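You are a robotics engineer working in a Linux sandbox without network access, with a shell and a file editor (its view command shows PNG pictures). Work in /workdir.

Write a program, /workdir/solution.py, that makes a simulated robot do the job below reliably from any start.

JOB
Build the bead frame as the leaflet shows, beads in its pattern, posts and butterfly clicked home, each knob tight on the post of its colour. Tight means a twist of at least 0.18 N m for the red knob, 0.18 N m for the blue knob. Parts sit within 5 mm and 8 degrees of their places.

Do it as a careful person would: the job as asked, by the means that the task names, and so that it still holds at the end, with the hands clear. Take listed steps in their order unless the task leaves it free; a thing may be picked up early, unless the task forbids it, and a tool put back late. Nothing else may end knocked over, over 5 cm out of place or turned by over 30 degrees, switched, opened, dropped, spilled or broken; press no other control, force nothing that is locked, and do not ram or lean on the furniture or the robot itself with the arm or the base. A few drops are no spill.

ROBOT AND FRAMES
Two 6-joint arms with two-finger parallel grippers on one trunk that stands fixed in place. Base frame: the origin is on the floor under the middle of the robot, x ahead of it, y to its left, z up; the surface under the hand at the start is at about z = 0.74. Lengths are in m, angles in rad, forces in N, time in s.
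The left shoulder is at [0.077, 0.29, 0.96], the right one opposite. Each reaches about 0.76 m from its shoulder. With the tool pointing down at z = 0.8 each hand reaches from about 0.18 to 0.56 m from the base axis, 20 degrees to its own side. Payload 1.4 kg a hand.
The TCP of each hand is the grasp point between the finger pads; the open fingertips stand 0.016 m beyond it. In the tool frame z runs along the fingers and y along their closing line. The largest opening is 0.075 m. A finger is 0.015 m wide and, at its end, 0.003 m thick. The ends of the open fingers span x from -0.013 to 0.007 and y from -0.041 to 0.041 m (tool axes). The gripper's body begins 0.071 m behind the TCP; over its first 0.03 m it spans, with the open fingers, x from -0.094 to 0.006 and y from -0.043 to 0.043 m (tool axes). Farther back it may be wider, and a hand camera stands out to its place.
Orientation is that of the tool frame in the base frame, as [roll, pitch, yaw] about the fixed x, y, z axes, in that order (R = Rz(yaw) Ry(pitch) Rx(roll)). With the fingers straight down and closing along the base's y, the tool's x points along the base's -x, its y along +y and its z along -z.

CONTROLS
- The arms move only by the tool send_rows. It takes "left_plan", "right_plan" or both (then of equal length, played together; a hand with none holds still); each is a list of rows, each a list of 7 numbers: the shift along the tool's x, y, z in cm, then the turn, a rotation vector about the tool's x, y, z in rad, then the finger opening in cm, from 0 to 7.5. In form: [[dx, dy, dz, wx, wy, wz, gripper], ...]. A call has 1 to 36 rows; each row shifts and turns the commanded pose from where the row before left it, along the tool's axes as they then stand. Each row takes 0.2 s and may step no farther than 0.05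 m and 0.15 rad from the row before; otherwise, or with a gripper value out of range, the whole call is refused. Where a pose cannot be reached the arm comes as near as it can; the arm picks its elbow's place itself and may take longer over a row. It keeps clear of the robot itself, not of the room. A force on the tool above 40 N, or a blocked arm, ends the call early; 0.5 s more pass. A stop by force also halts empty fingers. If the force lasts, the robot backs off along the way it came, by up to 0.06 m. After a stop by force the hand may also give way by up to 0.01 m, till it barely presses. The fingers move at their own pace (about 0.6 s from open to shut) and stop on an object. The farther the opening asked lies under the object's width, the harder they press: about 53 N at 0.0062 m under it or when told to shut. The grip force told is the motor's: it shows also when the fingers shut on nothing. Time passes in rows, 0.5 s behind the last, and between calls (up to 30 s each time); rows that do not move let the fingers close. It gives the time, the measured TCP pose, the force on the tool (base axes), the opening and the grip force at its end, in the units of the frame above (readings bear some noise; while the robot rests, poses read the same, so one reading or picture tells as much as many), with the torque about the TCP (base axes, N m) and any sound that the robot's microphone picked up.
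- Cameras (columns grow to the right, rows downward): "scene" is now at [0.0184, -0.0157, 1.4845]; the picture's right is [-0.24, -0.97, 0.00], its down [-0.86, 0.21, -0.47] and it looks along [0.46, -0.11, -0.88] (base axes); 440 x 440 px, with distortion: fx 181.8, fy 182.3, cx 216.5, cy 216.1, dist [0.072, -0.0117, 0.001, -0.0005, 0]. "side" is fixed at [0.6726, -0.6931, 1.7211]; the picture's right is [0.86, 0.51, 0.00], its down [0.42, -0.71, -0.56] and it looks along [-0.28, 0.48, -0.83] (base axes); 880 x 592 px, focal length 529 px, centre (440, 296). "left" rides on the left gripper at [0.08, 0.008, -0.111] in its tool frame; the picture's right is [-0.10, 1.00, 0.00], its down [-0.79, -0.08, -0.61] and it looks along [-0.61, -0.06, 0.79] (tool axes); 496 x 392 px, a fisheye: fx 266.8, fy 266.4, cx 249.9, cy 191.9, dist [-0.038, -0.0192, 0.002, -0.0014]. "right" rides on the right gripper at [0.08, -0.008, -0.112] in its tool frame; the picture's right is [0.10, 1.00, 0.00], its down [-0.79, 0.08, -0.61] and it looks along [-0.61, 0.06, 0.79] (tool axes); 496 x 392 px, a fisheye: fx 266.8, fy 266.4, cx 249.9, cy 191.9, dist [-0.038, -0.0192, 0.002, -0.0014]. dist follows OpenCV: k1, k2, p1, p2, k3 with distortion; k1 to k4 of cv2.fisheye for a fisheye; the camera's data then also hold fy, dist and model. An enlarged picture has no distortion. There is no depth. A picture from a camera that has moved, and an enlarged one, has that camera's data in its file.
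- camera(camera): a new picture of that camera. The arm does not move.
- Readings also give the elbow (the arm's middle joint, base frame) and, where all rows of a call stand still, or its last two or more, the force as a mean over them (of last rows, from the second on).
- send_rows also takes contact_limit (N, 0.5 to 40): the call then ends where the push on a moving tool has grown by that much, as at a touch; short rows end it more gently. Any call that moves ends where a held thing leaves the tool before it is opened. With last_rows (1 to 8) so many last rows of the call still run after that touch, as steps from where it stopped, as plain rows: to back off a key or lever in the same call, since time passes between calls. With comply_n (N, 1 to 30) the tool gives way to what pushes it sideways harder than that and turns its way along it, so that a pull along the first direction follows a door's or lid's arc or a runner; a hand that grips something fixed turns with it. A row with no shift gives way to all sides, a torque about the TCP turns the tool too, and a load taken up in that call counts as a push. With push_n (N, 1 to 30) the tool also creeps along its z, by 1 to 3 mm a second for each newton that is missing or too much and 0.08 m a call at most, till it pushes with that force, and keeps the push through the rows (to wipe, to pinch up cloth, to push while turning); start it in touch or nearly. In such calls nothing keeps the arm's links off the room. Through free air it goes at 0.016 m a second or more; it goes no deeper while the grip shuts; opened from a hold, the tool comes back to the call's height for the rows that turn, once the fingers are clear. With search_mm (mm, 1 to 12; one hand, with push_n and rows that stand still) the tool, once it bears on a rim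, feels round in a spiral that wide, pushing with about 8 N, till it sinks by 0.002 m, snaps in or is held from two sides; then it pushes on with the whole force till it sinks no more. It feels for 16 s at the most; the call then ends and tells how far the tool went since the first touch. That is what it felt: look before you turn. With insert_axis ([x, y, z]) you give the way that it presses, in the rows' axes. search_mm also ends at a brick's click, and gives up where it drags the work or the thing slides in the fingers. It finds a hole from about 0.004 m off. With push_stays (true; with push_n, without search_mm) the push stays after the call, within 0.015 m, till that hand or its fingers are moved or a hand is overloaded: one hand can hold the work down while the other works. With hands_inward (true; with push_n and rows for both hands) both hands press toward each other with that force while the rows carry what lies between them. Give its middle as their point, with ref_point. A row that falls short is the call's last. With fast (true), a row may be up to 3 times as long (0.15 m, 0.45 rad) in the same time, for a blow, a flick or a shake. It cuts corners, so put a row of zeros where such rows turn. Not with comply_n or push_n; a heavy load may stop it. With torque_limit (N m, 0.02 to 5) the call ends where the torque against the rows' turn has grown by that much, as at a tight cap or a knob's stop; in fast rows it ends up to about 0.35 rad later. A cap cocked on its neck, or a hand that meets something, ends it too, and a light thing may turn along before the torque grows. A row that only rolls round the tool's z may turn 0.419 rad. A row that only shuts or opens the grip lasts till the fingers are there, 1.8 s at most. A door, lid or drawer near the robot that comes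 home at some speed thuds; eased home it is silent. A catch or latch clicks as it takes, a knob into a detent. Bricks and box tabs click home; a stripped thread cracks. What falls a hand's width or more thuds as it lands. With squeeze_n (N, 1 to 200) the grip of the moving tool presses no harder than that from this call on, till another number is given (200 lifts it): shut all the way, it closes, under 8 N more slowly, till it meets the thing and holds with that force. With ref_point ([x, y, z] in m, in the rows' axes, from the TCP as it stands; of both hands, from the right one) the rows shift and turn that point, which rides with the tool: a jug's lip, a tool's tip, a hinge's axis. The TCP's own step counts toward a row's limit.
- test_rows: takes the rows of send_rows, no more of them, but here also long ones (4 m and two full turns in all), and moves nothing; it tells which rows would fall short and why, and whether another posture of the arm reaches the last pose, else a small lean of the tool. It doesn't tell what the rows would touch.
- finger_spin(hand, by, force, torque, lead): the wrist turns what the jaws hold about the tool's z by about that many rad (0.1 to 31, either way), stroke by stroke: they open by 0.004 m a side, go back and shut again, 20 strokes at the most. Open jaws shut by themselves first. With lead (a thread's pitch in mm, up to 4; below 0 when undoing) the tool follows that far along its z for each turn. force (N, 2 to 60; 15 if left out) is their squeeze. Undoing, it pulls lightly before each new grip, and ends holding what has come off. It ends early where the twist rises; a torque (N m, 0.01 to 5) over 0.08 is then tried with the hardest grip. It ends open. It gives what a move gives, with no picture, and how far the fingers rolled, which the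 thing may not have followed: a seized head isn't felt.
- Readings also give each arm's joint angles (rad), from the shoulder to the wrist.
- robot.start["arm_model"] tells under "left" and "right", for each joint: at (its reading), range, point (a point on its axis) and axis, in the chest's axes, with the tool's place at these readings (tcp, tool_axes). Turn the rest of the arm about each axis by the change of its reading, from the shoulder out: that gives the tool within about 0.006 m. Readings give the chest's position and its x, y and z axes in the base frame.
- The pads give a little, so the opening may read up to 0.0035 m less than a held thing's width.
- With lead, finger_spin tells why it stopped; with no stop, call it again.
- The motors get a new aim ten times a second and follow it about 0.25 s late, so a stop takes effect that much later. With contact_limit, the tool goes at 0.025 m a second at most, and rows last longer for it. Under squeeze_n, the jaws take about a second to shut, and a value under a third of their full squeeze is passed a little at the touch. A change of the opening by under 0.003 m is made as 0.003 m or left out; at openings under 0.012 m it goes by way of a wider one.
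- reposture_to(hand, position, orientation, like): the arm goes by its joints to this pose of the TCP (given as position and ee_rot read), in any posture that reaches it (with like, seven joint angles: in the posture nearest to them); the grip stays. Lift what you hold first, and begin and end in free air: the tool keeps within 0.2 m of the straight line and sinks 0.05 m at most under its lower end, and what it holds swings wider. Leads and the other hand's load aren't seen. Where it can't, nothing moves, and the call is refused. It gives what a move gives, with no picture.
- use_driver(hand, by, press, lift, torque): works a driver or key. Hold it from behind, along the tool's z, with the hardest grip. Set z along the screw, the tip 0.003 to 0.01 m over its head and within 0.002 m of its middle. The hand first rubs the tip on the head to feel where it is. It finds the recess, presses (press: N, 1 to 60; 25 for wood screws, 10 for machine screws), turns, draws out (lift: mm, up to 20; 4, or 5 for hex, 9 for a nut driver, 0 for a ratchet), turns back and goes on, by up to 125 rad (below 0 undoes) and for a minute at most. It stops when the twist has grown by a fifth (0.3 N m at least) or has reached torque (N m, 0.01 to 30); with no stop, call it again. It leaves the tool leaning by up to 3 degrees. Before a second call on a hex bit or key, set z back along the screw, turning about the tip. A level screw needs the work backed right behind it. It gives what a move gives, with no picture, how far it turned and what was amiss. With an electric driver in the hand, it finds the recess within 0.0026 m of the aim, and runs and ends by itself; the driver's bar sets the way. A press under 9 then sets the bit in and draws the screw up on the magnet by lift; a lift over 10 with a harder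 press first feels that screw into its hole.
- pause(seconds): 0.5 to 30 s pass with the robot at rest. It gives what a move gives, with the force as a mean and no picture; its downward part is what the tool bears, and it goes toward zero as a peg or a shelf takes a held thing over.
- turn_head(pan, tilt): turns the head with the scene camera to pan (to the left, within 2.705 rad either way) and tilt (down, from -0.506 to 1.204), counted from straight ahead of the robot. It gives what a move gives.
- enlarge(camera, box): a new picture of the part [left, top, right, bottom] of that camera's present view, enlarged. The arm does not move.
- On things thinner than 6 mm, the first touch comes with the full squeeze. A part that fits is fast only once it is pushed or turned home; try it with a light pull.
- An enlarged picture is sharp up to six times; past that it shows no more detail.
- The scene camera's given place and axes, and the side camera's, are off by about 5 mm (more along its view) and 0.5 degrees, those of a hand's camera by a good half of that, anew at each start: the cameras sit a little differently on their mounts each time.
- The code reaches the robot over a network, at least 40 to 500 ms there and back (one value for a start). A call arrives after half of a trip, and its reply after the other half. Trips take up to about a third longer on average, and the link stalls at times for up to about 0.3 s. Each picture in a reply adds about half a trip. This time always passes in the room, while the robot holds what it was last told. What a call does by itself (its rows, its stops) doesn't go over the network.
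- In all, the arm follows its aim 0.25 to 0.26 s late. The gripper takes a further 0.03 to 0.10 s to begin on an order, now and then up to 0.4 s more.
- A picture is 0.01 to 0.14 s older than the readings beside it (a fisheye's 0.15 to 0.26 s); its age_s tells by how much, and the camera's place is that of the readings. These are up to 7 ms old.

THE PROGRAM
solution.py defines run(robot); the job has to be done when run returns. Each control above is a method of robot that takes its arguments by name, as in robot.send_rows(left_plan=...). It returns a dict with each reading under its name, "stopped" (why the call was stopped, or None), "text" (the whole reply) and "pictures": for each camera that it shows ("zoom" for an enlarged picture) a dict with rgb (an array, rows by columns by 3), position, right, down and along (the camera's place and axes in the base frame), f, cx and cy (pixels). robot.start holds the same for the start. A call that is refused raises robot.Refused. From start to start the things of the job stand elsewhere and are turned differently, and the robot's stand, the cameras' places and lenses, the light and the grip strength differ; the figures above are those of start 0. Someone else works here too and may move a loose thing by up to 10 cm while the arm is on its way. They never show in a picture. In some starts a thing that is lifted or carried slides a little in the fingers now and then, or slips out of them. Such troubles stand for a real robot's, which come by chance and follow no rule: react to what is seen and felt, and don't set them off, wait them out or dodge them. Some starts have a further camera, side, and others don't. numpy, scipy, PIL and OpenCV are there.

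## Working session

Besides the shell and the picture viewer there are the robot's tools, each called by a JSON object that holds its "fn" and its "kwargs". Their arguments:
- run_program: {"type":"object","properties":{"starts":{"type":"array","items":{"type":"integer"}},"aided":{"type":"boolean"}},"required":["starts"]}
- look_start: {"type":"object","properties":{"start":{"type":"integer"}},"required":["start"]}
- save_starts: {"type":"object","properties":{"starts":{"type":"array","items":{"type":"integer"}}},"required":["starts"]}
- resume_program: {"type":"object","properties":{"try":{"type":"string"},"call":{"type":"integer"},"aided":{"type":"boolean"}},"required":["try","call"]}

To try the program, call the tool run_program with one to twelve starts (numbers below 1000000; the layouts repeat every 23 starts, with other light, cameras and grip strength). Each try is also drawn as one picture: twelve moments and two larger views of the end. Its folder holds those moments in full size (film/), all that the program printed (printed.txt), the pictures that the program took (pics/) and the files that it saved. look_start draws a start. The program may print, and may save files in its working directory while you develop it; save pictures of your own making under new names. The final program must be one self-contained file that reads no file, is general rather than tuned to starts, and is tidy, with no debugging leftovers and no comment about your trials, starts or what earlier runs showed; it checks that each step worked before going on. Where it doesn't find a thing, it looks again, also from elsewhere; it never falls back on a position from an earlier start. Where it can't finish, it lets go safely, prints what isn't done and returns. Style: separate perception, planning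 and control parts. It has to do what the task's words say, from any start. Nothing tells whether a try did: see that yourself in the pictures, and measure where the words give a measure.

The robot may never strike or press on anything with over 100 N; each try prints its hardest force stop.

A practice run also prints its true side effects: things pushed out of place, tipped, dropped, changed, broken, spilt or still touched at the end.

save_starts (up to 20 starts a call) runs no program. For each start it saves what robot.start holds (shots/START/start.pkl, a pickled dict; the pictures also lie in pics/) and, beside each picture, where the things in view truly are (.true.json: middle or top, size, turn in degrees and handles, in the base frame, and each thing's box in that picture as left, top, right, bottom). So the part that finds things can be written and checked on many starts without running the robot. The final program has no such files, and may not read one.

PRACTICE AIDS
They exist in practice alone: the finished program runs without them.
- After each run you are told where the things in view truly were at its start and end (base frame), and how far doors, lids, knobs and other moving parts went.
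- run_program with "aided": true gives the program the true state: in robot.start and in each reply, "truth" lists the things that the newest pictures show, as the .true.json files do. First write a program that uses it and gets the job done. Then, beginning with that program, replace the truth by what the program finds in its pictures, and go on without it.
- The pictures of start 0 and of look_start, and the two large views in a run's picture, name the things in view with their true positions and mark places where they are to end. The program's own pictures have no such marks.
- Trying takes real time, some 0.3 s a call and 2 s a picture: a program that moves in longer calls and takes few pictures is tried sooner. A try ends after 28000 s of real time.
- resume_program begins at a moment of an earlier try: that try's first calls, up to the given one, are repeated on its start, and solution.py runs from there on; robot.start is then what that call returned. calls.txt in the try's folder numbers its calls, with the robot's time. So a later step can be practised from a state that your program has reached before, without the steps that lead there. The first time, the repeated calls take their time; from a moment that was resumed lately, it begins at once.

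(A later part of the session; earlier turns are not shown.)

View /tmp/m1.png

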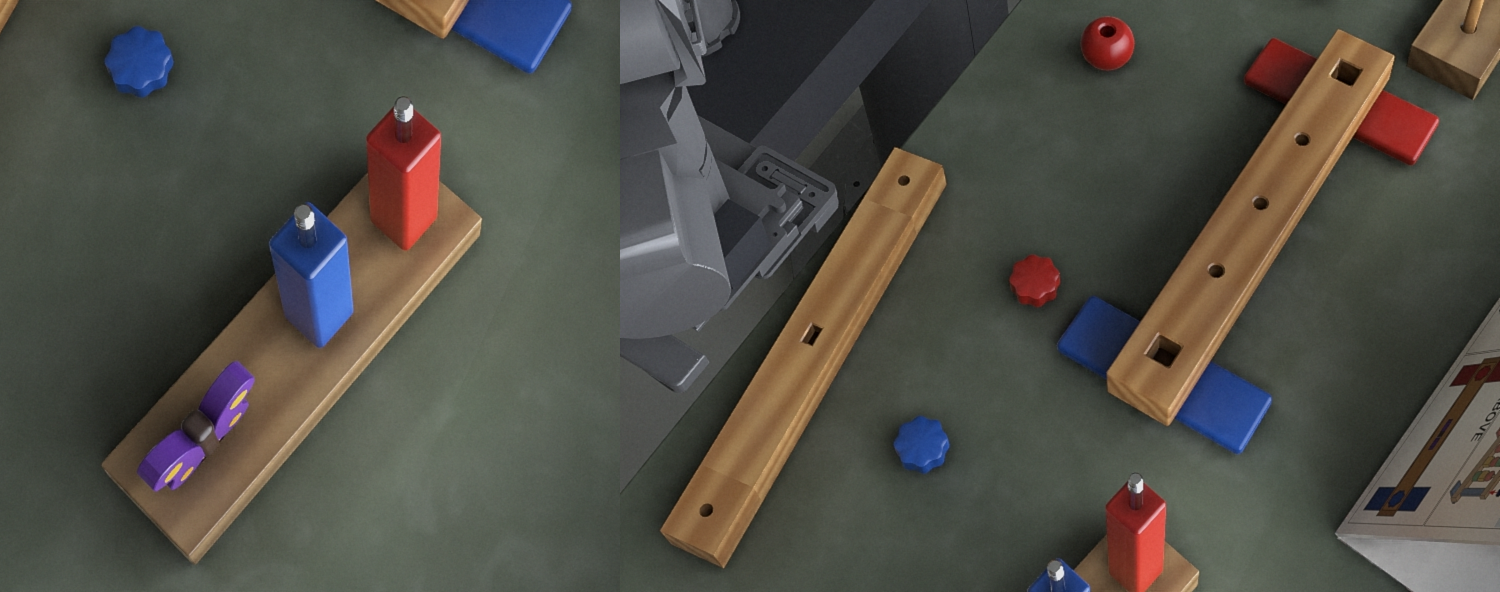

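```bash
mkdir -p /workdir/dev && cd /workdir/dev && cat > kin.py <<'EOF'
import numpy as np, pickle
from scipy.spatial.transform import Rotation as Rot
np.set_printoptions(precision=4,suppress=True,linewidth=200)
for s in [0,1,2]:
    d=pickle.load(open(f'/workdir/shots/{s}/start.pkl','rb'))
    for h in ['left','right']:
        m=d['arm_model'][h]
        P=np.array(m['point']);A=np.array(m['axis']);at=np.array(m['at'])
        tcp=np.array(m['tcp']);R=np.array(m['tool_axes']).T
        # go to reference q0
        q0=np.array([0,0,0,np.pi/2,np.pi/2,np.pi/2,0])
        P=P.copy();A=A.copy()
        for i in range(7):
            if i==2: continue
            r=Rot.from_rotvec(A[i]/np.linalg.norm(A[i])*(q0[i]-at[i])).as_matrix()
            for j in range(i+1,7):
                P[j]=P[i]+r@(P[j]-P[i]);A[j]=r@A[j]
            tcp=P[i]+r@(tcp-P[i]);R=r@R
        if s==0: print(h);print(np.c_[P,A]);
        print(tcp,R.ravel())
EOF
python3 kin.py
```

```text
left
[[ 0.06    0.3    -0.0409  0.      0.     -1.    ]
 [ 0.08    0.3     0.     -0.      1.      0.    ]
 [ 0.08    0.3     0.      0.      0.      0.    ]
 [ 0.08    0.3     0.264  -0.      1.     -0.    ]
 [ 0.325   0.2999  0.324  -0.      1.     -0.    ]
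 [ 0.3645  0.3     0.25    1.      0.     -0.0001]
 [ 0.325   0.3     0.2147  0.0001 -0.      1.    ]]
[0.281  0.3    0.0837] [-1.      0.0001 -0.0001  0.0001  1.      0.      0.0001  0.0001 -1.    ]
right
[[ 0.06   -0.3    -0.0409  0.      0.      1.    ]
 [ 0.08   -0.3     0.     -0.      1.      0.    ]
 [ 0.08   -0.3     0.      0.      0.      0.    ]
 [ 0.08   -0.2999  0.264  -0.      1.      0.    ]
 [ 0.325  -0.2999  0.324  -0.      1.      0.    ]
 [ 0.3646 -0.3     0.25   -1.     -0.      0.0002]
 [ 0.325  -0.3     0.2147 -0.0002  0.     -1.    ]]
[ 0.281  -0.3     0.0837] [-1.     -0.0001 -0.0002 -0.0001  1.      0.      0.0002  0.     -1.    ]
[0.281  0.2999 0.0837] [-1.      0.0001 -0.0002  0.0001  1.      0.0001  0.0001  0.0001 -1.    ]
[ 0.281  -0.3     0.0837] [-1.      0.     -0.0001  0.      1.      0.0001  0.0001  0.0001 -1.    ]
[0.281  0.3    0.0836] [-1.     -0.     -0.0001 -0.      1.      0.      0.0001  0.0001 -1.    ]
[ 0.281  -0.3     0.0836] [-1.     -0.     -0.0001 -0.      1.     -0.0001  0.0001 -0.0001 -1.    ]
```

```bash
cd /workdir/dev && cat > base0.py <<'EOF'
import numpy as np, pickle, time
from scipy.spatial.transform import Rotation as Rot
np.set_printoptions(precision=4,suppress=True,linewidth=200)
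DOWN=np.diag([-1.,1,-1])
def Rz(a): return Rot.from_rotvec([0,0,a]).as_matrix()
def Ry(a): return Rot.from_rotvec([0,a,0]).as_matrix()
def Rx(a): return Rot.from_rotvec([a,0,0]).as_matrix()
def toolR(yaw,tilt=0,roll=0): return Rz(yaw)@Ry(-tilt)@Rx(roll)@DOWN
def pose(r,h): return np.array(r[h+'_position']),Rot.from_euler('xyz',r[h+'_ee_rot']).as_matrix()
def rows(p0,R0,p1,R1,g,step=0.03,ang=0.12,nmin=1):
    w=Rot.from_matrix(R0.T@R1).as_rotvec()
    n=max(nmin,int(np.ceil(np.linalg.norm(p1-p0)/step)),int(np.ceil(np.linalg.norm(w)/ang)))
    out=[];R=R0
    for i in range(n):
        out.append([float(x) for x in list(R.T@(p1-p0)/n*100)+list(w/n)+[g]])
        R=R@Rot.from_rotvec(w/n).as_matrix()
    return out
LOG=[]
def slim(r):
    return {k:v for k,v in r.items() if k not in('text','truth')}
EOF
cat base0.py > ../solution.py; cat >> ../solution.py <<'EOF'
def run(robot):
    r=robot.start
    h='right'
    def show(tag,r,p1,R1):
        p,R=pose(r,h)
        print(tag,r['t'],'err mm',np.round((p-p1)*1e3,1),'rot mrad',np.round(Rot.from_matrix(R@R1.T).as_rotvec()*1e3,0),r[h+'_ft_force'],r['stopped'])
    p,R=pose(r,h)
    t0=time.time()
    p1=np.array([0.40,-0.25,0.9]);R1=toolR(0,0)
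    r=robot.send_rows(right_plan=rows(p,R,p1,R1,7.5)); show('move',r,p1,R1)
    print(r['text'])
    for i in range(3):
        r=robot.send_rows(right_plan=[[0,0,0,0,0,0,7.5]]); show('zero',r,p1,R1)
    r=robot.pause(seconds=2); show('pause',r,p1,R1)
    for ax in range(3):
        for sg in [1,-1]:
            for i in range(5):
                d=np.zeros(3); d[ax]=sg*0.0005
                p2=p1+d
                r=robot.send_rows(right_plan=rows(p1,R1,p2,R1,7.5)); p1=p2; show(f'step{ax}{sg}',r,p1,R1)
    for p2,R2 in [([0.45,-0.15,0.9],toolR(0.3,0.3)),([0.35,-0.2,1.0],toolR(-1,0)),([0.55,-0.2,0.95],toolR(0,0.5)),([0.3,-0.3,0.85],toolR(1.5,0)),([0.3,-0.3,0.95],toolR(0,0))]:
        p2=np.array(p2)
        r=robot.send_rows(right_plan=rows(p1,R1,p2,R2,7.5)); p1=p2;R1=R2; show('big',r,p1,R1)
        r=robot.pause(seconds=1); show('pause',r,p1,R1)
    print('wall',time.time()-t0)
    print(robot.test_rows(right_plan=[[-40,0,0,0,0,0,7.5]])['text'])
    t0=time.time()
    r=robot.camera(camera='right'); print('wall',time.time()-t0,r.keys())
    r=robot.enlarge(camera='right',box=[100,50,400,350]); print('wall',time.time()-t0)
    r=robot.enlarge(camera='side',box=[250,100,550,400]); print('wall',time.time()-t0)
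    r=robot.send_rows(right_plan=[[0,0,0,0,0,0,2.0]]*4)
    r=robot.enlarge(camera='right',box=[100,50,400,350]); print('wall',time.time()-t0)
    # look at the right gripper with the left camera
    p,R=pose(r,'left')
    r=robot.send_rows(left_plan=rows(p,R,np.array([0.3,0.0,1.02]),toolR(-np.pi/2,0.7),7.5)); print(r['text'])
    r=robot.camera(camera='left')
    r=robot.enlarge(camera='left',box=[130,50,370,290])
EOF
```

```text
(no output)
```

{"fn": "run_program", "kwargs": {"starts": [0]}}

```text
start 0: the program crashed; ended at 63 s after 51 calls; force stops 0; side effects: none; picture: runs/006_start0/film.png
truly, at the start (base frame, m): frame base middle [0.468, -0.183, 0.762], turned -91.0 degrees; wooden rod middle [0.537, 0.181, 0.827], turned 177.0 degrees; wooden rod middle [0.534, 0.116, 0.827], turned 177.0 degrees; wooden rod middle [0.531, 0.051, 0.827], turned 177.0 degrees; ball bead middle [0.288, -0.102, 0.757], turned -140.0 degrees; ball bead middle [0.399, 0.05, 0.757], turned -10.0 degrees; ball bead middle [0.624, 0.166, 0.757], turned -168.0 degrees; cube bead middle [0.289, 0.246, 0.757], turned -87.0 degrees; cube bead middle [0.319, 0.364, 0.757], turned 53.0 degrees; cube bead middle [0.502, 0.268, 0.757], turned -24.0 degrees; drum bead middle [0.478, 0.343, 0.757], turned -124.0 degrees; drum bead middle [0.228, 0.032, 0.757], turned 132.0 degrees; drum bead middle [0.369, 0.294, 0.757], turned 169.0 degrees; top rail middle [0.247, -0.426, 0.754], turned -82.0 degrees; red post middle [0.524, -0.452, 0.843], turned -101.0 degrees; red knob middle [0.352, -0.306, 0.75], turned 63.0 degrees
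truly, at the end (base frame, m): frame base middle [0.468, -0.183, 0.762], turned -91.0 degrees; wooden rod middle [0.537, 0.181, 0.827], turned 177.0 degrees; wooden rod middle [0.534, 0.116, 0.827], turned 177.0 degrees; wooden rod middle [0.531, 0.051, 0.827], turned 177.0 degrees; ball bead middle [0.288, -0.102, 0.757], turned -140.0 degrees; ball bead middle [0.399, 0.05, 0.757], turned -10.0 degrees; ball bead middle [0.624, 0.166, 0.757], turned -168.0 degrees; cube bead middle [0.289, 0.246, 0.757], turned -87.0 degrees; cube bead middle [0.319, 0.364, 0.757], turned 53.0 degrees; cube bead middle [0.502, 0.268, 0.757], turned -24.0 degrees; drum bead middle [0.478, 0.343, 0.757], turned -124.0 degrees; drum bead middle [0.228, 0.032, 0.757], turned 132.0 degrees; drum bead middle [0.369, 0.294, 0.757], turned 169.0 degrees; top rail middle [0.247, -0.426, 0.754], turned -82.0 degrees; red post middle [0.524, -0.452, 0.843], turned -101.0 degrees; red knob middle [0.352, -0.306, 0.75], turned 63.0 degrees
step21 27.7 err mm [ 0.3  0.3 -0.4] rot mrad [-2.  0. -2.] [-1.3, 0.4, 0.0] None
step21 28.6 err mm [ 0.8  0.4 -0.3] rot mrad [ 0. -0. -2.] [-4.3, 0.0, -1.0] None
step21 29.5 err mm [ 0.8  0.4 -0.8] rot mrad [ 0. -0. -2.] [-3.2, 0.1, -0.7] None
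step21 30.4 err mm [ 0.6  0.  -0.9] rot mrad [-2.  0. -2.] [-3.5, 0.4, -1.1] None
step21 31.4 err mm [ 0.8  0.  -1.3] rot mrad [ 0. -0. -2.] [-2.5, 0.2, -1.3] None
step2-1 32.3 err mm [ 0.8  0.  -0.8] rot mrad [ 0. -0. -2.] [-2.7, 0.7, -1.3] None
step2-1 33.3 err mm [ 0.6  0.3 -0.5] rot mrad [ 0. -0. -2.] [2.5, 0.9, 0.7] None
step2-1 34.2 err mm [0.7 0.3 0. ] rot mrad [-2.  0. -2.] [-3.6, 0.1, -1.6] None
step2-1 35.1 err mm [0.8 0.3 0.2] rot mrad [ 0. -0. -2.] [-1.3, 0.8, 1.2] None
step2-1 36.1 err mm [0.8 0.3 0.7] rot mrad [-2.  0. -2.] [-1.5, 0.0, 0.0] None
big 37.6 err mm [-1.9  0.1  0.6] rot mrad [ 5.  6. -3.] [-6.3, -2.3, -1.1] None
pause 39.3 err mm [-1.8  0.4  0.8] rot mrad [ 5.  6. -3.] [-4.7, -1.6, 0.3] None
big 42.5 err mm [ 0.9 -0.4 -1.1] rot mrad [-7.  2.  8.] [2.3, 1.3, -0.6] None
pause 44.2 err mm [ 0.9 -0.4 -1.1] rot mrad [-7.  2.  8.] [1.8, 1.3, -1.4] None
big 46.9 err mm [-1.2  0.1  0.4] rot mrad [ 3.  3. -7.] [-9.3, -1.5, -1.9] None
pause 48.6 err mm [-0.7  0.3  0. ] rot mrad [ 1.  5. -6.] [-6.2, -1.7, -2.4] None
big 52.2 err mm [-0.6  1.2 -0.3] rot mrad [ 0.  6. -6.] [6.0, 0.6, -0.1] None
pause 54.0 err mm [-1.   1.  -0.3] rot mrad [ 0.  6. -6.] [2.2, 0.6, -1.1] None
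big 57.4 err mm [ 0.8  0.3 -1.9] rot mrad [ 0. -2.  7.] [0.8, 0.5, -2.5] None
pause 59.1 err mm [ 0.9  0.2 -1.9] rot mrad [ 0. -2.  7.] [0.3, 0.9, -2.3] None
wall 18.131720304489136
right hand would fall short: row 1 (row 1: joint 4 at its end (1 is at the shoulder); short by 0.221 m and 0.0 rad; no clear posture reaches the last pose from here)
wall 0.6877710819244385 dict_keys(['stopped', 'text', 'taken', 'pictures'])
wall 1.3076865673065186
wall 2.0808398723602295
wall 3.2686750888824463
Traceback (most recent call last):
  File "solution.py", line 54, in run
    p,R=pose(r,'left')
        ~~~~^^^^^^^^^^
  File "solution.py", line 9, in pose
    def pose(r,h): return np.array(r[h+'_position']),Rot.from_euler('xyz',r[h+'_ee_rot']).as_matrix()
                                   ~^^^^^^^^^^^^^^^
KeyError: 'left_position'
```

```bash
cd /workdir; ls runs; ls runs/006_start0/pics; cat runs/006_start0/printed.txt | cut -c1-220 | grep -v "^left_\|^chest\|^head"
```

```text
002_start1
004_start0
005_start0
006_start0
000_left.json
000_left.png
000_right.json
000_right.png
000_scene.json
000_scene.png
000_side.json
000_side.png
057_right.json
057_right.png
058_zoom.json
058_zoom.png
059_zoom.json
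059_zoom.png
061_zoom.json
061_zoom.png
move 2.1 err mm [-2.  -1.1  1.5] rot mrad [ 1. -0. -4.] [-7.2, -0.5, -0.3] None
t: 2.1
right_position: [0.398, -0.2511, 0.9015]
right_ee_rot: [3.141, 0.0, 3.138]
right_ft_force: [-7.2, -0.5, -0.3]
right_moment: [-0.04, 0.06, -0.06]
right_width: 0.075
right_finger_force: 0.0
right_joint angles: [0.127, 0.468, 0.0, 1.56, 1.115, 1.571, 0.129]
right_elbow: [0.1981, -0.282, 1.196]
right joints allow a turn about the tool's z of: [1.92, -2.269]
zero 3.1 err mm [-2.  -1.   1.3] rot mrad [ 1.  2. -4.] [-5.2, 0.1, -0.3] None
zero 4.0 err mm [-2.  -1.   1.3] rot mrad [ 1.  2. -4.] [-4.8, -1.3, -0.1] None
zero 4.9 err mm [-1.9 -1.   1.3] rot mrad [ 1. -0. -4.] [-4.5, 0.4, 0.0] None
pause 7.6 err mm [-1.8 -1.   1.3] rot mrad [ 1. -0. -4.] [-4.3, 0.9, -0.2] None
step01 8.6 err mm [-1.  -0.8  0.4] rot mrad [ 1. -0. -4.] [-4.7, -0.4, -1.8] None
step01 9.5 err mm [-1.4 -0.8  0.4] rot mrad [ 1. -0. -4.] [-4.7, 0.0, -0.6] None
step01 10.4 err mm [-1.9 -0.8  0.4] rot mrad [ 1. -0. -4.] [-4.4, -0.5, -0.7] None
step01 11.3 err mm [-0.8 -0.7  0.4] rot mrad [ 1. -2. -4.] [-7.3, -1.1, -1.8] None
step01 12.5 err mm [-1.1 -0.8  0.5] rot mrad [ 1. -2. -4.] [-4.9, -0.5, -0.1] None
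step0-1 13.4 err mm [-0.5 -0.8  0.5] rot mrad [ 1. -2. -4.] [-4.5, 0.0, -1.7] None
step0-1 14.4 err mm [ 0.  -0.8  0.5] rot mrad [ 1. -2. -4.] [-4.6, -0.3, 0.5] None
step0-1 15.3 err mm [-0.3 -0.4 -0.3] rot mrad [ 1. -0. -2.] [3.5, 0.9, 0.8] None
step0-1 16.3 err mm [ 0.1 -0.4 -0.4] rot mrad [ 1.  2. -2.] [2.3, 0.5, 1.1] None
step0-1 17.2 err mm [ 0.5 -0.4 -0.4] rot mrad [ 1.  2. -2.] [3.3, 0.2, 0.2] None
step11 18.2 err mm [-1.  -0.9 -1. ] rot mrad [ 1.  4. -2.] [-2.1, -1.2, -2.1] None
step11 19.1 err mm [-0.5 -1.2 -0.6] rot mrad [ 1.  2. -2.] [-0.8, -0.7, -1.6] None
step11 20.0 err mm [-0.2 -0.8  0. ] rot mrad [-2.  2.  3.] [-5.2, -1.2, -1.1] None
step11 21.0 err mm [ 0.1 -1.1 -0.1] rot mrad [-2.  2.  3.] [-4.4, -1.0, -0.9] None
step11 21.9 err mm [-0.2  0.   0. ] rot mrad [-2. -0.  4.] [-0.7, -1.2, -0.1] None
step1-1 22.9 err mm [-0.1  0.1  0. ] rot mrad [-2.  2.  4.] [-2.2, -0.6, -1.6] None
step1-1 23.8 err mm [0.1 0.3 0.1] rot mrad [-2. -0.  3.] [-3.5, -1.0, -1.0] None
step1-1 24.8 err mm [-0.1  0.   0. ] rot mrad [-2. -0.  1.] [-5.1, -0.4, -1.9] None
step1-1 25.7 err mm [ 0.4 -0.2  0.1] rot mrad [-2.  0. -2.] [-0.5, 0.5, -0.7] None
step1-1 26.7 err mm [0.3 0.3 0.1] rot mrad [-2.  0. -2.] [-0.7, -0.3, 0.1] None
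step21 27.7 err mm [ 0.3  0.3 -0.4] rot mrad [-2.  0. -2.] [-1.3, 0.4, 0.0] None
step21 28.6 err mm [ 0.8  0.4 -0.3] rot mrad [ 0. -0. -2.] [-4.3, 0.0, -1.0] None
step21 29.5 err mm [ 0.8  0.4 -0.8] rot mrad [ 0. -0. -2.] [-3.2, 0.1, -0.7] None
step21 30.4 err mm [ 0.6  0.  -0.9] rot mrad [-2.  0. -2.] [-3.5, 0.4, -1.1] None
step21 31.4 err mm [ 0.8  0.  -1.3] rot mrad [ 0. -0. -2.] [-2.5, 0.2, -1.3] None
step2-1 32.3 err mm [ 0.8  0.  -0.8] rot mrad [ 0. -0. -2.] [-2.7, 0.7, -1.3] None
step2-1 33.3 err mm [ 0.6  0.3 -0.5] rot mrad [ 0. -0. -2.] [2.5, 0.9, 0.7] None
step2-1 34.2 err mm [0.7 0.3 0. ] rot mrad [-2.  0. -2.] [-3.6, 0.1, -1.6] None
step2-1 35.1 err mm [0.8 0.3 0.2] rot mrad [ 0. -0. -2.] [-1.3, 0.8, 1.2] None
step2-1 36.1 err mm [0.8 0.3 0.7] rot mrad [-2.  0. -2.] [-1.5, 0.0, 0.0] None
big 37.6 err mm [-1.9  0.1  0.6] rot mrad [ 5.  6. -3.] [-6.3, -2.3, -1.1] None
pause 39.3 err mm [-1.8  0.4  0.8] rot mrad [ 5.  6. -3.] [-4.7, -1.6, 0.3] None
big 42.5 err mm [ 0.9 -0.4 -1.1] rot mrad [-7.  2.  8.] [2.3, 1.3, -0.6] None
pause 44.2 err mm [ 0.9 -0.4 -1.1] rot mrad [-7.  2.  8.] [1.8, 1.3, -1.4] None
big 46.9 err mm [-1.2  0.1  0.4] rot mrad [ 3.  3. -7.] [-9.3, -1.5, -1.9] None
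pause 48.6 err mm [-0.7  0.3  0. ] rot mrad [ 1.  5. -6.] [-6.2, -1.7, -2.4] None
big 52.2 err mm [-0.6  1.2 -0.3] rot mrad [ 0.  6. -6.] [6.0, 0.6, -0.1] None
pause 54.0 err mm [-1.   1.  -0.3] rot mrad [ 0.  6. -6.] [2.2, 0.6, -1.1] None
big 57.4 err mm [ 0.8  0.3 -1.9] rot mrad [ 0. -2.  7.] [0.8, 0.5, -2.5] None
pause 59.1 err mm [ 0.9  0.2 -1.9] rot mrad [ 0. -2.  7.] [0.3, 0.9, -2.3] None
wall 18.131720304489136
right hand would fall short: row 1 (row 1: joint 4 at its end (1 is at the shoulder); short by 0.221 m and 0.0 rad; no clear posture reaches the last pose from here)
wall 0.6877710819244385 dict_keys(['stopped', 'text', 'taken', 'pictures'])
wall 1.3076865673065186
wall 2.0808398723602295
wall 3.2686750888824463
Traceback (most recent call last):
  File "solution.py", line 54, in run
    p,R=pose(r,'left')
        ~~~~^^^^^^^^^^
  File "solution.py", line 9, in pose
    def pose(r,h): return np.array(r[h+'_position']),Rot.from_euler('xyz',r[h+'_ee_rot']).as_matrix()
                                   ~^^^^^^^^^^^^^^^
KeyError: 'left_position'
```

```bash
cd /workdir; cat > dev/mont.py <<'EOF'
import sys
from PIL import Image, ImageDraw
def mont(fs,out='/tmp/m1.png',cols=3,h=496,labels=None):
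    ims=[(Image.open(f).convert('RGB') if isinstance(f,str) else Image.fromarray(f)) for f in fs]
    ims=[im.resize((int(im.width*h/im.height),h),Image.LANCZOS) for im in ims]
    rows=[ims[i:i+cols] for i in range(0,len(ims),cols)]
    W=Image.new('RGB',(max(sum(i.width for i in r) for r in rows),h*len(rows)))
    k=0
    for j,r in enumerate(rows):
        x=0
        for im in r:
            W.paste(im,(x,j*h))
            t=labels[k] if labels else (fs[k].split('/')[-1] if isinstance(fs[k],str) else str(k))
            d=ImageDraw.Draw(W); d.rectangle((x,j*h,x+6*len(t)+4,j*h+12),fill='black'); d.text((x+2,j*h),t,fill='yellow')
            x+=im.width;k+=1
    W.save(out)
if __name__=='__main__':
    mont(sys.argv[3:],cols=int(sys.argv[1]),h=int(sys.argv[2]))
EOF
python3 dev/mont.py 2 496 runs/006_start0/pics/05[789]*.png runs/006_start0/pics/061*.png
```

```text
(no output)
```

View /tmp/m1.png

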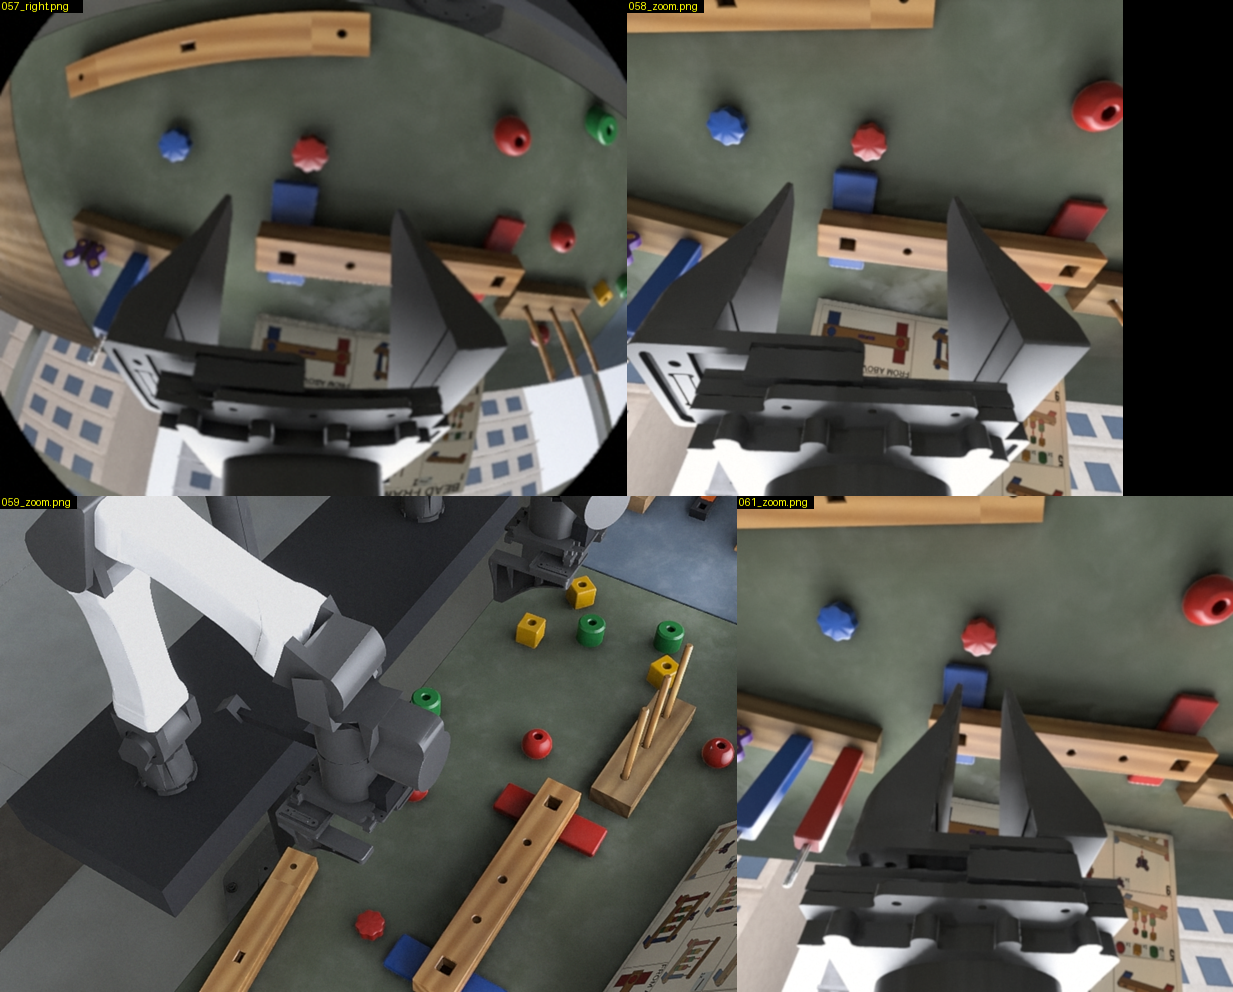

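```bash
cd /workdir/dev && cat >> base0.py <<'EOF'
import cv2
def project(c,P):
    P=np.atleast_2d(P)-c['position']
    x=P@c['right'];y=P@c['down'];z=P@c['along']
    m=c.get('model')
    if m=='fisheye':
        r=np.hypot(x,y)+1e-12;t=np.arctan2(r,z);k=c['dist']
        td=t*(1+k[0]*t**2+k[1]*t**4+k[2]*t**6+k[3]*t**8);u=x/r*td;v=y/r*td
    else:
        u=x/z;v=y/z
        if m=='radial':
            k=c['dist'];r2=u*u+v*v;g=1+k[0]*r2+k[1]*r2**2+k[4]*r2**3
            u,v=u*g+2*k[2]*u*v+k[3]*(r2+2*u*u),v*g+k[2]*(r2+2*v*v)+2*k[3]*u*v
    return np.c_[c['f']*u+c['cx'],c.get('fy',c['f'])*v+c['cy']]
class Bot:
    def __init__(s,robot):
        s.r=robot;s.state=dict(robot.start);s.cmd={h:pose(robot.start,h) for h in('left','right')};s.g={'left':7.5,'right':7.5}
        s.cams=dict(robot.start['pictures']);s.log=[]
        s.mount={}
        for h in s.cmd:
            p,R=s.cmd[h];c=s.cams[h]
            s.mount[h]={k:(R.T@(c[k]-(p if k=='position' else 0))) for k in('position','right','down','along')}
    def go(s,h,p,R,g=None,step=0.03,**kw):
        if g is not None: s.g[h]=g
        p=np.array(p,float);rw=rows(*s.cmd[h],p,R,s.g[h],step=step)
        for i in range(0,len(rw),36):
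            r=s.r.send_rows(**{h+'_plan':rw[i:i+36]},**kw);s.state.update(r)
        s.cmd[h]=(p,R)
        e=np.linalg.norm(pose(r,h)[0]-p)
        if r['stopped'] or e>0.006: print('go',h,p,r['stopped'],round(e,4))
        return r
    def cam(s,name):
        c=dict(s.cams[name])
        if name in s.mount:
            p,R=pose(s.state,name)
            for k,v in s.mount[name].items(): c[k]=R@v+(p if k=='position' else 0)
        return c
    def zoom(s,name,P,rad,tag=''):
        c=s.cam(name);P=np.array(P,float);u=project(c,P)[0];w=c['f']*rad/np.linalg.norm(P-c['position'])
        H,W=c['rgb'].shape[:2]
        box=[max(0,u[0]-w),max(0,u[1]-w),min(W,u[0]+w),min(H,u[1]+w)]
        return s.box(name,box,tag)
    def box(s,name,box,tag=''):
        r=s.r.enlarge(camera=name,box=[int(round(b)) for b in box])
        s.log.append(dict(tag=tag,name=name,pic=r['pictures']['zoom'],state={k:v for k,v in s.state.items() if k not in('pictures','text','arm_model','truth')},box=box))
        return r
    def full(s,name,tag=''):
        r=s.r.camera(camera=name)
        s.log.append(dict(tag=tag,name=name,pic=r['pictures'][name],state={k:v for k,v in s.state.items() if k not in('pictures','text','arm_model','truth')}))
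        return r
    def save(s): pickle.dump(s.log,open('log.pkl','wb'))
EOF
cat base0.py > ../solution.py; cat >> ../solution.py <<'EOF'
def run(robot):
    b=Bot(robot)
    try:
        b.go('left',[0.25,0.5,1.0],toolR(0.5)); b.go('right',[0.2,-0.55,1.05],toolR(-0.8))
        for cam in ('scene','side'):
            for tag,P,rad in [('base',[0.468,-0.183,0.78],0.19),('baseL',[0.468,-0.08,0.78],0.09),('baseR',[0.468,-0.28,0.78],0.09),('rail',[0.247,-0.426,0.76],0.18),('posts',[0.51,-0.52,0.84],0.15),('rods',[0.534,0.116,0.82],0.14),('beads',[0.33,0.3,0.76],0.09),('ball',[0.288,-0.102,0.757],0.05),('knob',[0.352,-0.306,0.75],0.05),('posttop',[0.524,-0.48,0.92],0.06),('fly',[0.495,-0.59,0.79],0.06)]:
                b.zoom(cam,P,rad,tag)
        # gripper seen by the other hand
        b.go('right',[0.33,-0.17,1.0],toolR(0)); b.go('left',[0.33,0.06,1.02],toolR(-np.pi/2,0.85))
        b.full('left','grip'); b.zoom('left',[0.34,-0.17,1.08],0.13,'grip');b.zoom('left',[0.34,-0.17,1.02],0.06,'grip')
        b.go('right',[0.33,-0.17,1.0],toolR(np.pi/2)); b.zoom('left',[0.34,-0.17,1.08],0.13,'grip');b.zoom('left',[0.34,-0.17,1.02],0.06,'grip')
        b.go('right',[0.33,-0.17,1.0],toolR(np.pi/2),g=0); b.zoom('left',[0.34,-0.17,1.02],0.06,'grip')
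        b.go('right',[0.33,-0.17,1.0],toolR(0),g=0); b.zoom('left',[0.34,-0.17,1.02],0.06,'grip')
        for g in (0,2,4,7.5):
            b.go('right',[0.33,-0.17,1.0],toolR(0),g=g);b.go('right',[0.33,-0.17,1.0],toolR(0),g=g)
            b.zoom('right',[0.33,-0.17,1.0],0.05,'tips')
        b.go('left',[0.25,0.5,1.0],toolR(0.5))
        rng=np.random.default_rng(0)
        B=np.array([0.468,-0.183,0.784])
        for i,(p,yaw,tilt,roll) in enumerate([([0.47,-0.18,0.88],0,0,0),([0.47,-0.18,0.98],0,0,0),([0.44,-0.18,0.98],0.8,0,0),([0.45,-0.22,0.95],1.6,0,0),([0.45,-0.14,0.95],-0.8,0,0),([0.45,-0.14,0.95],-1.5,0,0),([0.47,-0.18,0.95],0,0.4,0),([0.5,-0.18,0.90],0,0.5,0),([0.47,-0.25,0.95],0,0,0.4),([0.47,-0.1,0.95],0,0,-0.4),([0.35,-0.2,0.9],0,0.3,0),([0.25,-0.3,0.95],0.3,0.3,0),([0.3,-0.05,0.95],-0.5,0.1,0),([0.3,-0.4,1.0],0.8,0.1,0),([0.42,-0.18,1.05],0,0,0),([0.49,-0.18,0.95],0,-0.2,0),([0.47,-0.18,0.88],0,0,0),([0.47,-0.18,0.98],0,0,0)]):
            b.go('right',p,toolR(yaw,tilt,roll))
            b.zoom('right',B,0.17,f'cal{i}')
        b.full('right','calfull')
        b.go('right',[0.47,-0.3,0.83],toolR(0,0));b.zoom('right',[0.468,-0.31,0.784],0.035,'close');b.zoom('right',[0.468,-0.24,0.784],0.03,'close');b.full('right','close')
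    finally: b.save()
EOF
```

```text
(no output)
```

{"fn": "run_program", "kwargs": {"starts": [0]}}

```text
start 0: the program ran to its end; ended at 91 s after 90 calls; force stops 0; side effects: none; picture: runs/007_start0/film.png
truly, at the start (base frame, m): frame base middle [0.468, -0.183, 0.762], turned -91.0 degrees; wooden rod middle [0.537, 0.181, 0.827], turned 177.0 degrees; wooden rod middle [0.534, 0.116, 0.827], turned 177.0 degrees; wooden rod middle [0.531, 0.051, 0.827], turned 177.0 degrees; ball bead middle [0.288, -0.102, 0.757], turned -140.0 degrees; ball bead middle [0.399, 0.05, 0.757], turned -10.0 degrees; ball bead middle [0.624, 0.166, 0.757], turned -168.0 degrees; cube bead middle [0.289, 0.246, 0.757], turned -87.0 degrees; cube bead middle [0.319, 0.364, 0.757], turned 53.0 degrees; cube bead middle [0.502, 0.268, 0.757], turned -24.0 degrees; drum bead middle [0.478, 0.343, 0.757], turned -124.0 degrees; drum bead middle [0.228, 0.032, 0.757], turned 132.0 degrees; drum bead middle [0.369, 0.294, 0.757], turned 169.0 degrees; top rail middle [0.247, -0.426, 0.754], turned -82.0 degrees; red post middle [0.524, -0.452, 0.843], turned -101.0 degrees; red knob middle [0.352, -0.306, 0.75], turned 63.0 degrees
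truly, at the end (base frame, m): frame base middle [0.468, -0.183, 0.762], turned -91.0 degrees; wooden rod middle [0.537, 0.181, 0.827], turned 177.0 degrees; wooden rod middle [0.534, 0.116, 0.827], turned 177.0 degrees; wooden rod middle [0.531, 0.051, 0.827], turned 177.0 degrees; ball bead middle [0.288, -0.102, 0.757], turned -140.0 degrees; ball bead middle [0.399, 0.05, 0.757], turned -10.0 degrees; ball bead middle [0.624, 0.166, 0.757], turned -168.0 degrees; cube bead middle [0.289, 0.246, 0.757], turned -87.0 degrees; cube bead middle [0.319, 0.364, 0.757], turned 53.0 degrees; cube bead middle [0.502, 0.268, 0.757], turned -24.0 degrees; drum bead middle [0.478, 0.343, 0.757], turned -124.0 degrees; drum bead middle [0.228, 0.032, 0.757], turned 132.0 degrees; drum bead middle [0.369, 0.294, 0.757], turned 169.0 degrees; top rail middle [0.247, -0.426, 0.754], turned -82.0 degrees; red post middle [0.524, -0.452, 0.843], turned -101.0 degrees; red knob middle [0.352, -0.306, 0.75], turned 63.0 degrees
go right [ 0.2  -0.55  1.05] None 0.265
go right [ 0.33 -0.17  1.  ] None 0.3018
go right [ 0.33 -0.17  1.  ] None 0.3004
go right [ 0.33 -0.17  1.  ] None 0.3008
go right [ 0.33 -0.17  1.  ] None 0.3011
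go right [ 0.33 -0.17  1.  ] None 0.3013
go right [ 0.33 -0.17  1.  ] None 0.3013
go right [ 0.33 -0.17  1.  ] None 0.3014
go right [ 0.33 -0.17  1.  ] None 0.3014
go right [ 0.33 -0.17  1.  ] None 0.3014
go right [ 0.33 -0.17  1.  ] None 0.3015
go right [ 0.33 -0.17  1.  ] None 0.3016
go right [ 0.33 -0.17  1.  ] None 0.3016
go right [ 0.47 -0.18  0.88] None 0.264
go right [ 0.47 -0.18  0.98] None 0.2634
go right [ 0.44 -0.18  0.98] None 0.2702
go right [ 0.45 -0.22  0.95] None 0.2932
go right [ 0.45 -0.14  0.95] None 0.2426
go right [ 0.45 -0.14  0.95] None 0.2412
go right [ 0.47 -0.18  0.95] None 0.2381
go right [ 0.5  -0.18  0.9 ] None 0.2483
go right [ 0.47 -0.25  0.95] None 0.2253
go right [ 0.47 -0.1   0.95] None 0.2272
go right [ 0.35 -0.2   0.9 ] None 0.1878
go right [ 0.25 -0.3   0.95] None 0.1885
go right [ 0.3  -0.05  0.95] None 0.1907
go right [ 0.3 -0.4  1. ] None 0.1933
go right [ 0.42 -0.18  1.05] None 0.1884
go right [ 0.49 -0.18  0.95] None 0.2127
go right [ 0.47 -0.18  0.88] None 0.2227
go right [ 0.47 -0.18  0.98] None 0.2063
go right [ 0.47 -0.3   0.83] None 0.2333
```

```bash
cd /workdir/dev && cat >> base0.py <<'EOF'
LIM=np.array([[-2.58,3.02],[-1.536,2.059],[0.035,3.054],[-1.536,1.536],[0.035,3.107],[-2.059,2.059]])
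def fk(h,q):
    s=1 if h=='right' else -1
    A=Rz(s*q[0]);p=np.array([0.06,-0.3*s,0.96])+A@[0.02,0,0]
    p=p+A@Ry(q[1])@[0,0,0.264];p=p+A@Ry(q[1]+q[2]-np.pi/2)@[0.245,0,0.06]
    B=A@Ry(q[1]+q[2]+q[3]-np.pi);p=p+B@[0,0,-0.074]
    R=B@Rx(-s*(q[4]-np.pi/2))@Rz(-s*q[5])@DOWN
    return p+R@[0.044,0,0.1663],R
def ik(h,p,R):
    s=1 if h=='right' else -1
    W=np.array(p)-R@[0.044,0,0.1663]-[0.06,-0.3*s,0.96]
    a=np.arctan2(W[1],W[0]);M=Rz(-a)@R@DOWN
    pit,rol,yaw=Rot.from_matrix(M).as_euler('YXZ')
    x=np.hypot(W[0],W[1])-0.02+0.074*np.sin(pit);z=W[2]+0.074*np.cos(pit)
    L1,L2=0.264,np.hypot(0.245,0.06);d=np.hypot(x,z)
    c=(d*d-L1*L1-L2*L2)/(2*L1*L2)
    if abs(c)>1: return None
    e=np.arccos(c);q2=np.arctan2(x,z)-np.arctan2(L2*np.sin(e),L1+L2*np.cos(e));q4=e+np.arctan2(0.06,0.245)
    return np.array([s*a,q2,q4,pit+np.pi-q2-q4,np.pi/2-s*rol,-s*yaw])
def ok(h,p,R,m=0.03):
    q=ik(h,p,R)
    return q is not None and q[2]>0.45 and (q>LIM[:,0]+m).all() and (q<LIM[:,1]-m).all()
EOF
cat > t.py <<'EOF'
from base0 import *
d=pickle.load(open('/workdir/shots/0/start.pkl','rb'))
for h in('left','right'): print(ik(h,*pose(d,h)),d[h+'_joint angles'])
L=pickle.load(open('/workdir/runs/007_start0/log.pkl','rb'))
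for e in L[35:50:4]:
    q=np.array(e['state']['right_joint angles'])[[0,1,3,4,5,6]];print(q,ik('right',*pose(e['state'],'right'))-q)
print('radial range by tilt / z (yaw rel 0)')
for tilt in (-20,0,10,20,30,40,50,60,75,90):
    o=[]
    for z in (0.752,0.8,0.85,0.9,0.95,0.98,1.0,1.05,1.1):
        rs=[r for r in np.arange(0.0,0.8,0.005) if ok('right',[0.06+r,-0.3,z],toolR(0,np.radians(tilt)))]
        o.append(f'{z}:{min(rs):.2f}-{max(rs):.3f}' if rs else f'{z}:-')
    print(tilt,*o)
for yaw in (45,90,110):
    o=[]
    for z in (0.752,0.8,0.85,0.9,0.95,0.98,1.0,1.05,1.1):
        rs=[r for r in np.arange(0.0,0.8,0.005) if ok('right',[0.06+r,-0.3,z],toolR(np.radians(yaw),0))]
        o.append(f'{z}:{min(rs):.2f}-{max(rs):.3f}' if rs else f'{z}:-')
    print('yaw',yaw,*o)
EOF
python3 t.py; python3 - <<'EOF'
import pickle,sys
sys.path.insert(0,'/workdir/dev')
from mont import mont
L=pickle.load(open('/workdir/runs/007_start0/log.pkl','rb'))
idx=[1,2,6,7,8,9,10,4,5]
mont([L[i]['pic']['rgb'] for i in idx],labels=[L[i]['tag'] for i in idx],h=440)
EOF
```

```text
[0.5467 0.2842 1.527  1.3329 1.5651 0.5421] [0.546, 0.283, 0.0, 1.529, 1.332, 1.566, 0.541]
[0.402  0.0484 1.5804 1.5095 1.5683 0.4004] [0.401, 0.051, 0.0, 1.58, 1.51, 1.567, 0.398]
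[0.937 0.387 1.424 1.307 1.571 0.845] [ 0.0008  0.      0.0014 -0.001  -0.0007  0.0001]
[0.906 0.208 1.787 0.796 1.778 0.545] [-0.0015  0.0001 -0.0001 -0.0008 -0.001  -0.0018]
[ 0.88  -0.178  2.484  0.471  1.574  0.581] [-0.0001 -0.0002 -0.0004  0.0011  0.0006  0.0014]
[0.654 0.539 1.117 1.401 1.381 0.511] [ 0.0004 -0.0002 -0.0007  0.0013 -0.      0.0018]
radial range by tilt / z (yaw rel 0)
-20 0.752:0.00-0.400 0.8:0.00-0.390 0.85:0.00-0.365 0.9:0.00-0.320 0.95:0.04-0.240 0.98:- 1.0:- 1.05:- 1.1:-
0 0.752:0.07-0.485 0.8:0.03-0.480 0.85:0.00-0.470 0.9:0.00-0.450 0.95:0.04-0.410 0.98:0.07-0.375 1.0:0.11-0.340 1.05:- 1.1:-
10 0.752:0.10-0.530 0.8:0.06-0.520 0.85:0.00-0.510 0.9:0.01-0.495 0.95:0.04-0.470 0.98:0.07-0.450 1.0:0.09-0.430 1.05:0.17-0.345 1.1:-
20 0.752:0.15-0.570 0.8:0.11-0.565 0.85:0.03-0.555 0.9:0.03-0.540 0.95:0.04-0.515 0.98:0.06-0.500 1.0:0.07-0.490 1.05:0.12-0.445 1.1:0.21-0.345
30 0.752:0.20-0.610 0.8:0.17-0.610 0.85:0.07-0.600 0.9:0.05-0.585 0.95:0.05-0.565 0.98:0.05-0.550 1.0:0.06-0.535 1.05:0.09-0.500 1.1:0.14-0.455
40 0.752:0.24-0.650 0.8:0.22-0.650 0.85:0.12-0.640 0.9:0.10-0.630 0.95:0.07-0.610 0.98:0.07-0.595 1.0:0.07-0.585 1.05:0.07-0.555 1.1:0.10-0.510
50 0.752:0.27-0.685 0.8:0.27-0.685 0.85:0.23-0.680 0.9:0.14-0.670 0.95:0.11-0.655 0.98:0.10-0.645 1.0:0.10-0.635 1.05:0.10-0.605 1.1:0.10-0.570
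60 0.752:0.33-0.715 0.8:0.30-0.715 0.85:0.29-0.715 0.9:0.18-0.710 0.95:0.16-0.695 0.98:0.14-0.685 1.0:0.12-0.675 1.05:0.12-0.655 1.1:0.12-0.620
75 0.752:0.47-0.740 0.8:0.43-0.750 0.85:0.35-0.750 0.9:0.33-0.750 0.95:0.22-0.745 0.98:0.21-0.735 1.0:0.20-0.730 1.05:0.16-0.715 1.1:0.15-0.690
90 0.752:0.59-0.745 0.8:0.57-0.760 0.85:0.54-0.765 0.9:0.48-0.770 0.95:0.35-0.770 0.98:0.33-0.765 1.0:0.30-0.765 1.05:0.23-0.755 1.1:0.19-0.735
yaw 45 0.752:0.07-0.500 0.8:0.03-0.495 0.85:0.00-0.480 0.9:0.00-0.460 0.95:0.04-0.420 0.98:0.09-0.385 1.0:0.12-0.350 1.05:- 1.1:-
yaw 90 0.752:0.10-0.530 0.8:0.05-0.525 0.85:0.00-0.510 0.9:0.00-0.490 0.95:0.07-0.450 0.98:0.11-0.415 1.0:0.14-0.380 1.05:- 1.1:-
yaw 110 0.752:0.12-0.545 0.8:0.07-0.540 0.85:0.00-0.525 0.9:0.00-0.505 0.95:0.09-0.465 0.98:0.12-0.430 1.0:0.16-0.395 1.05:- 1.1:-
```

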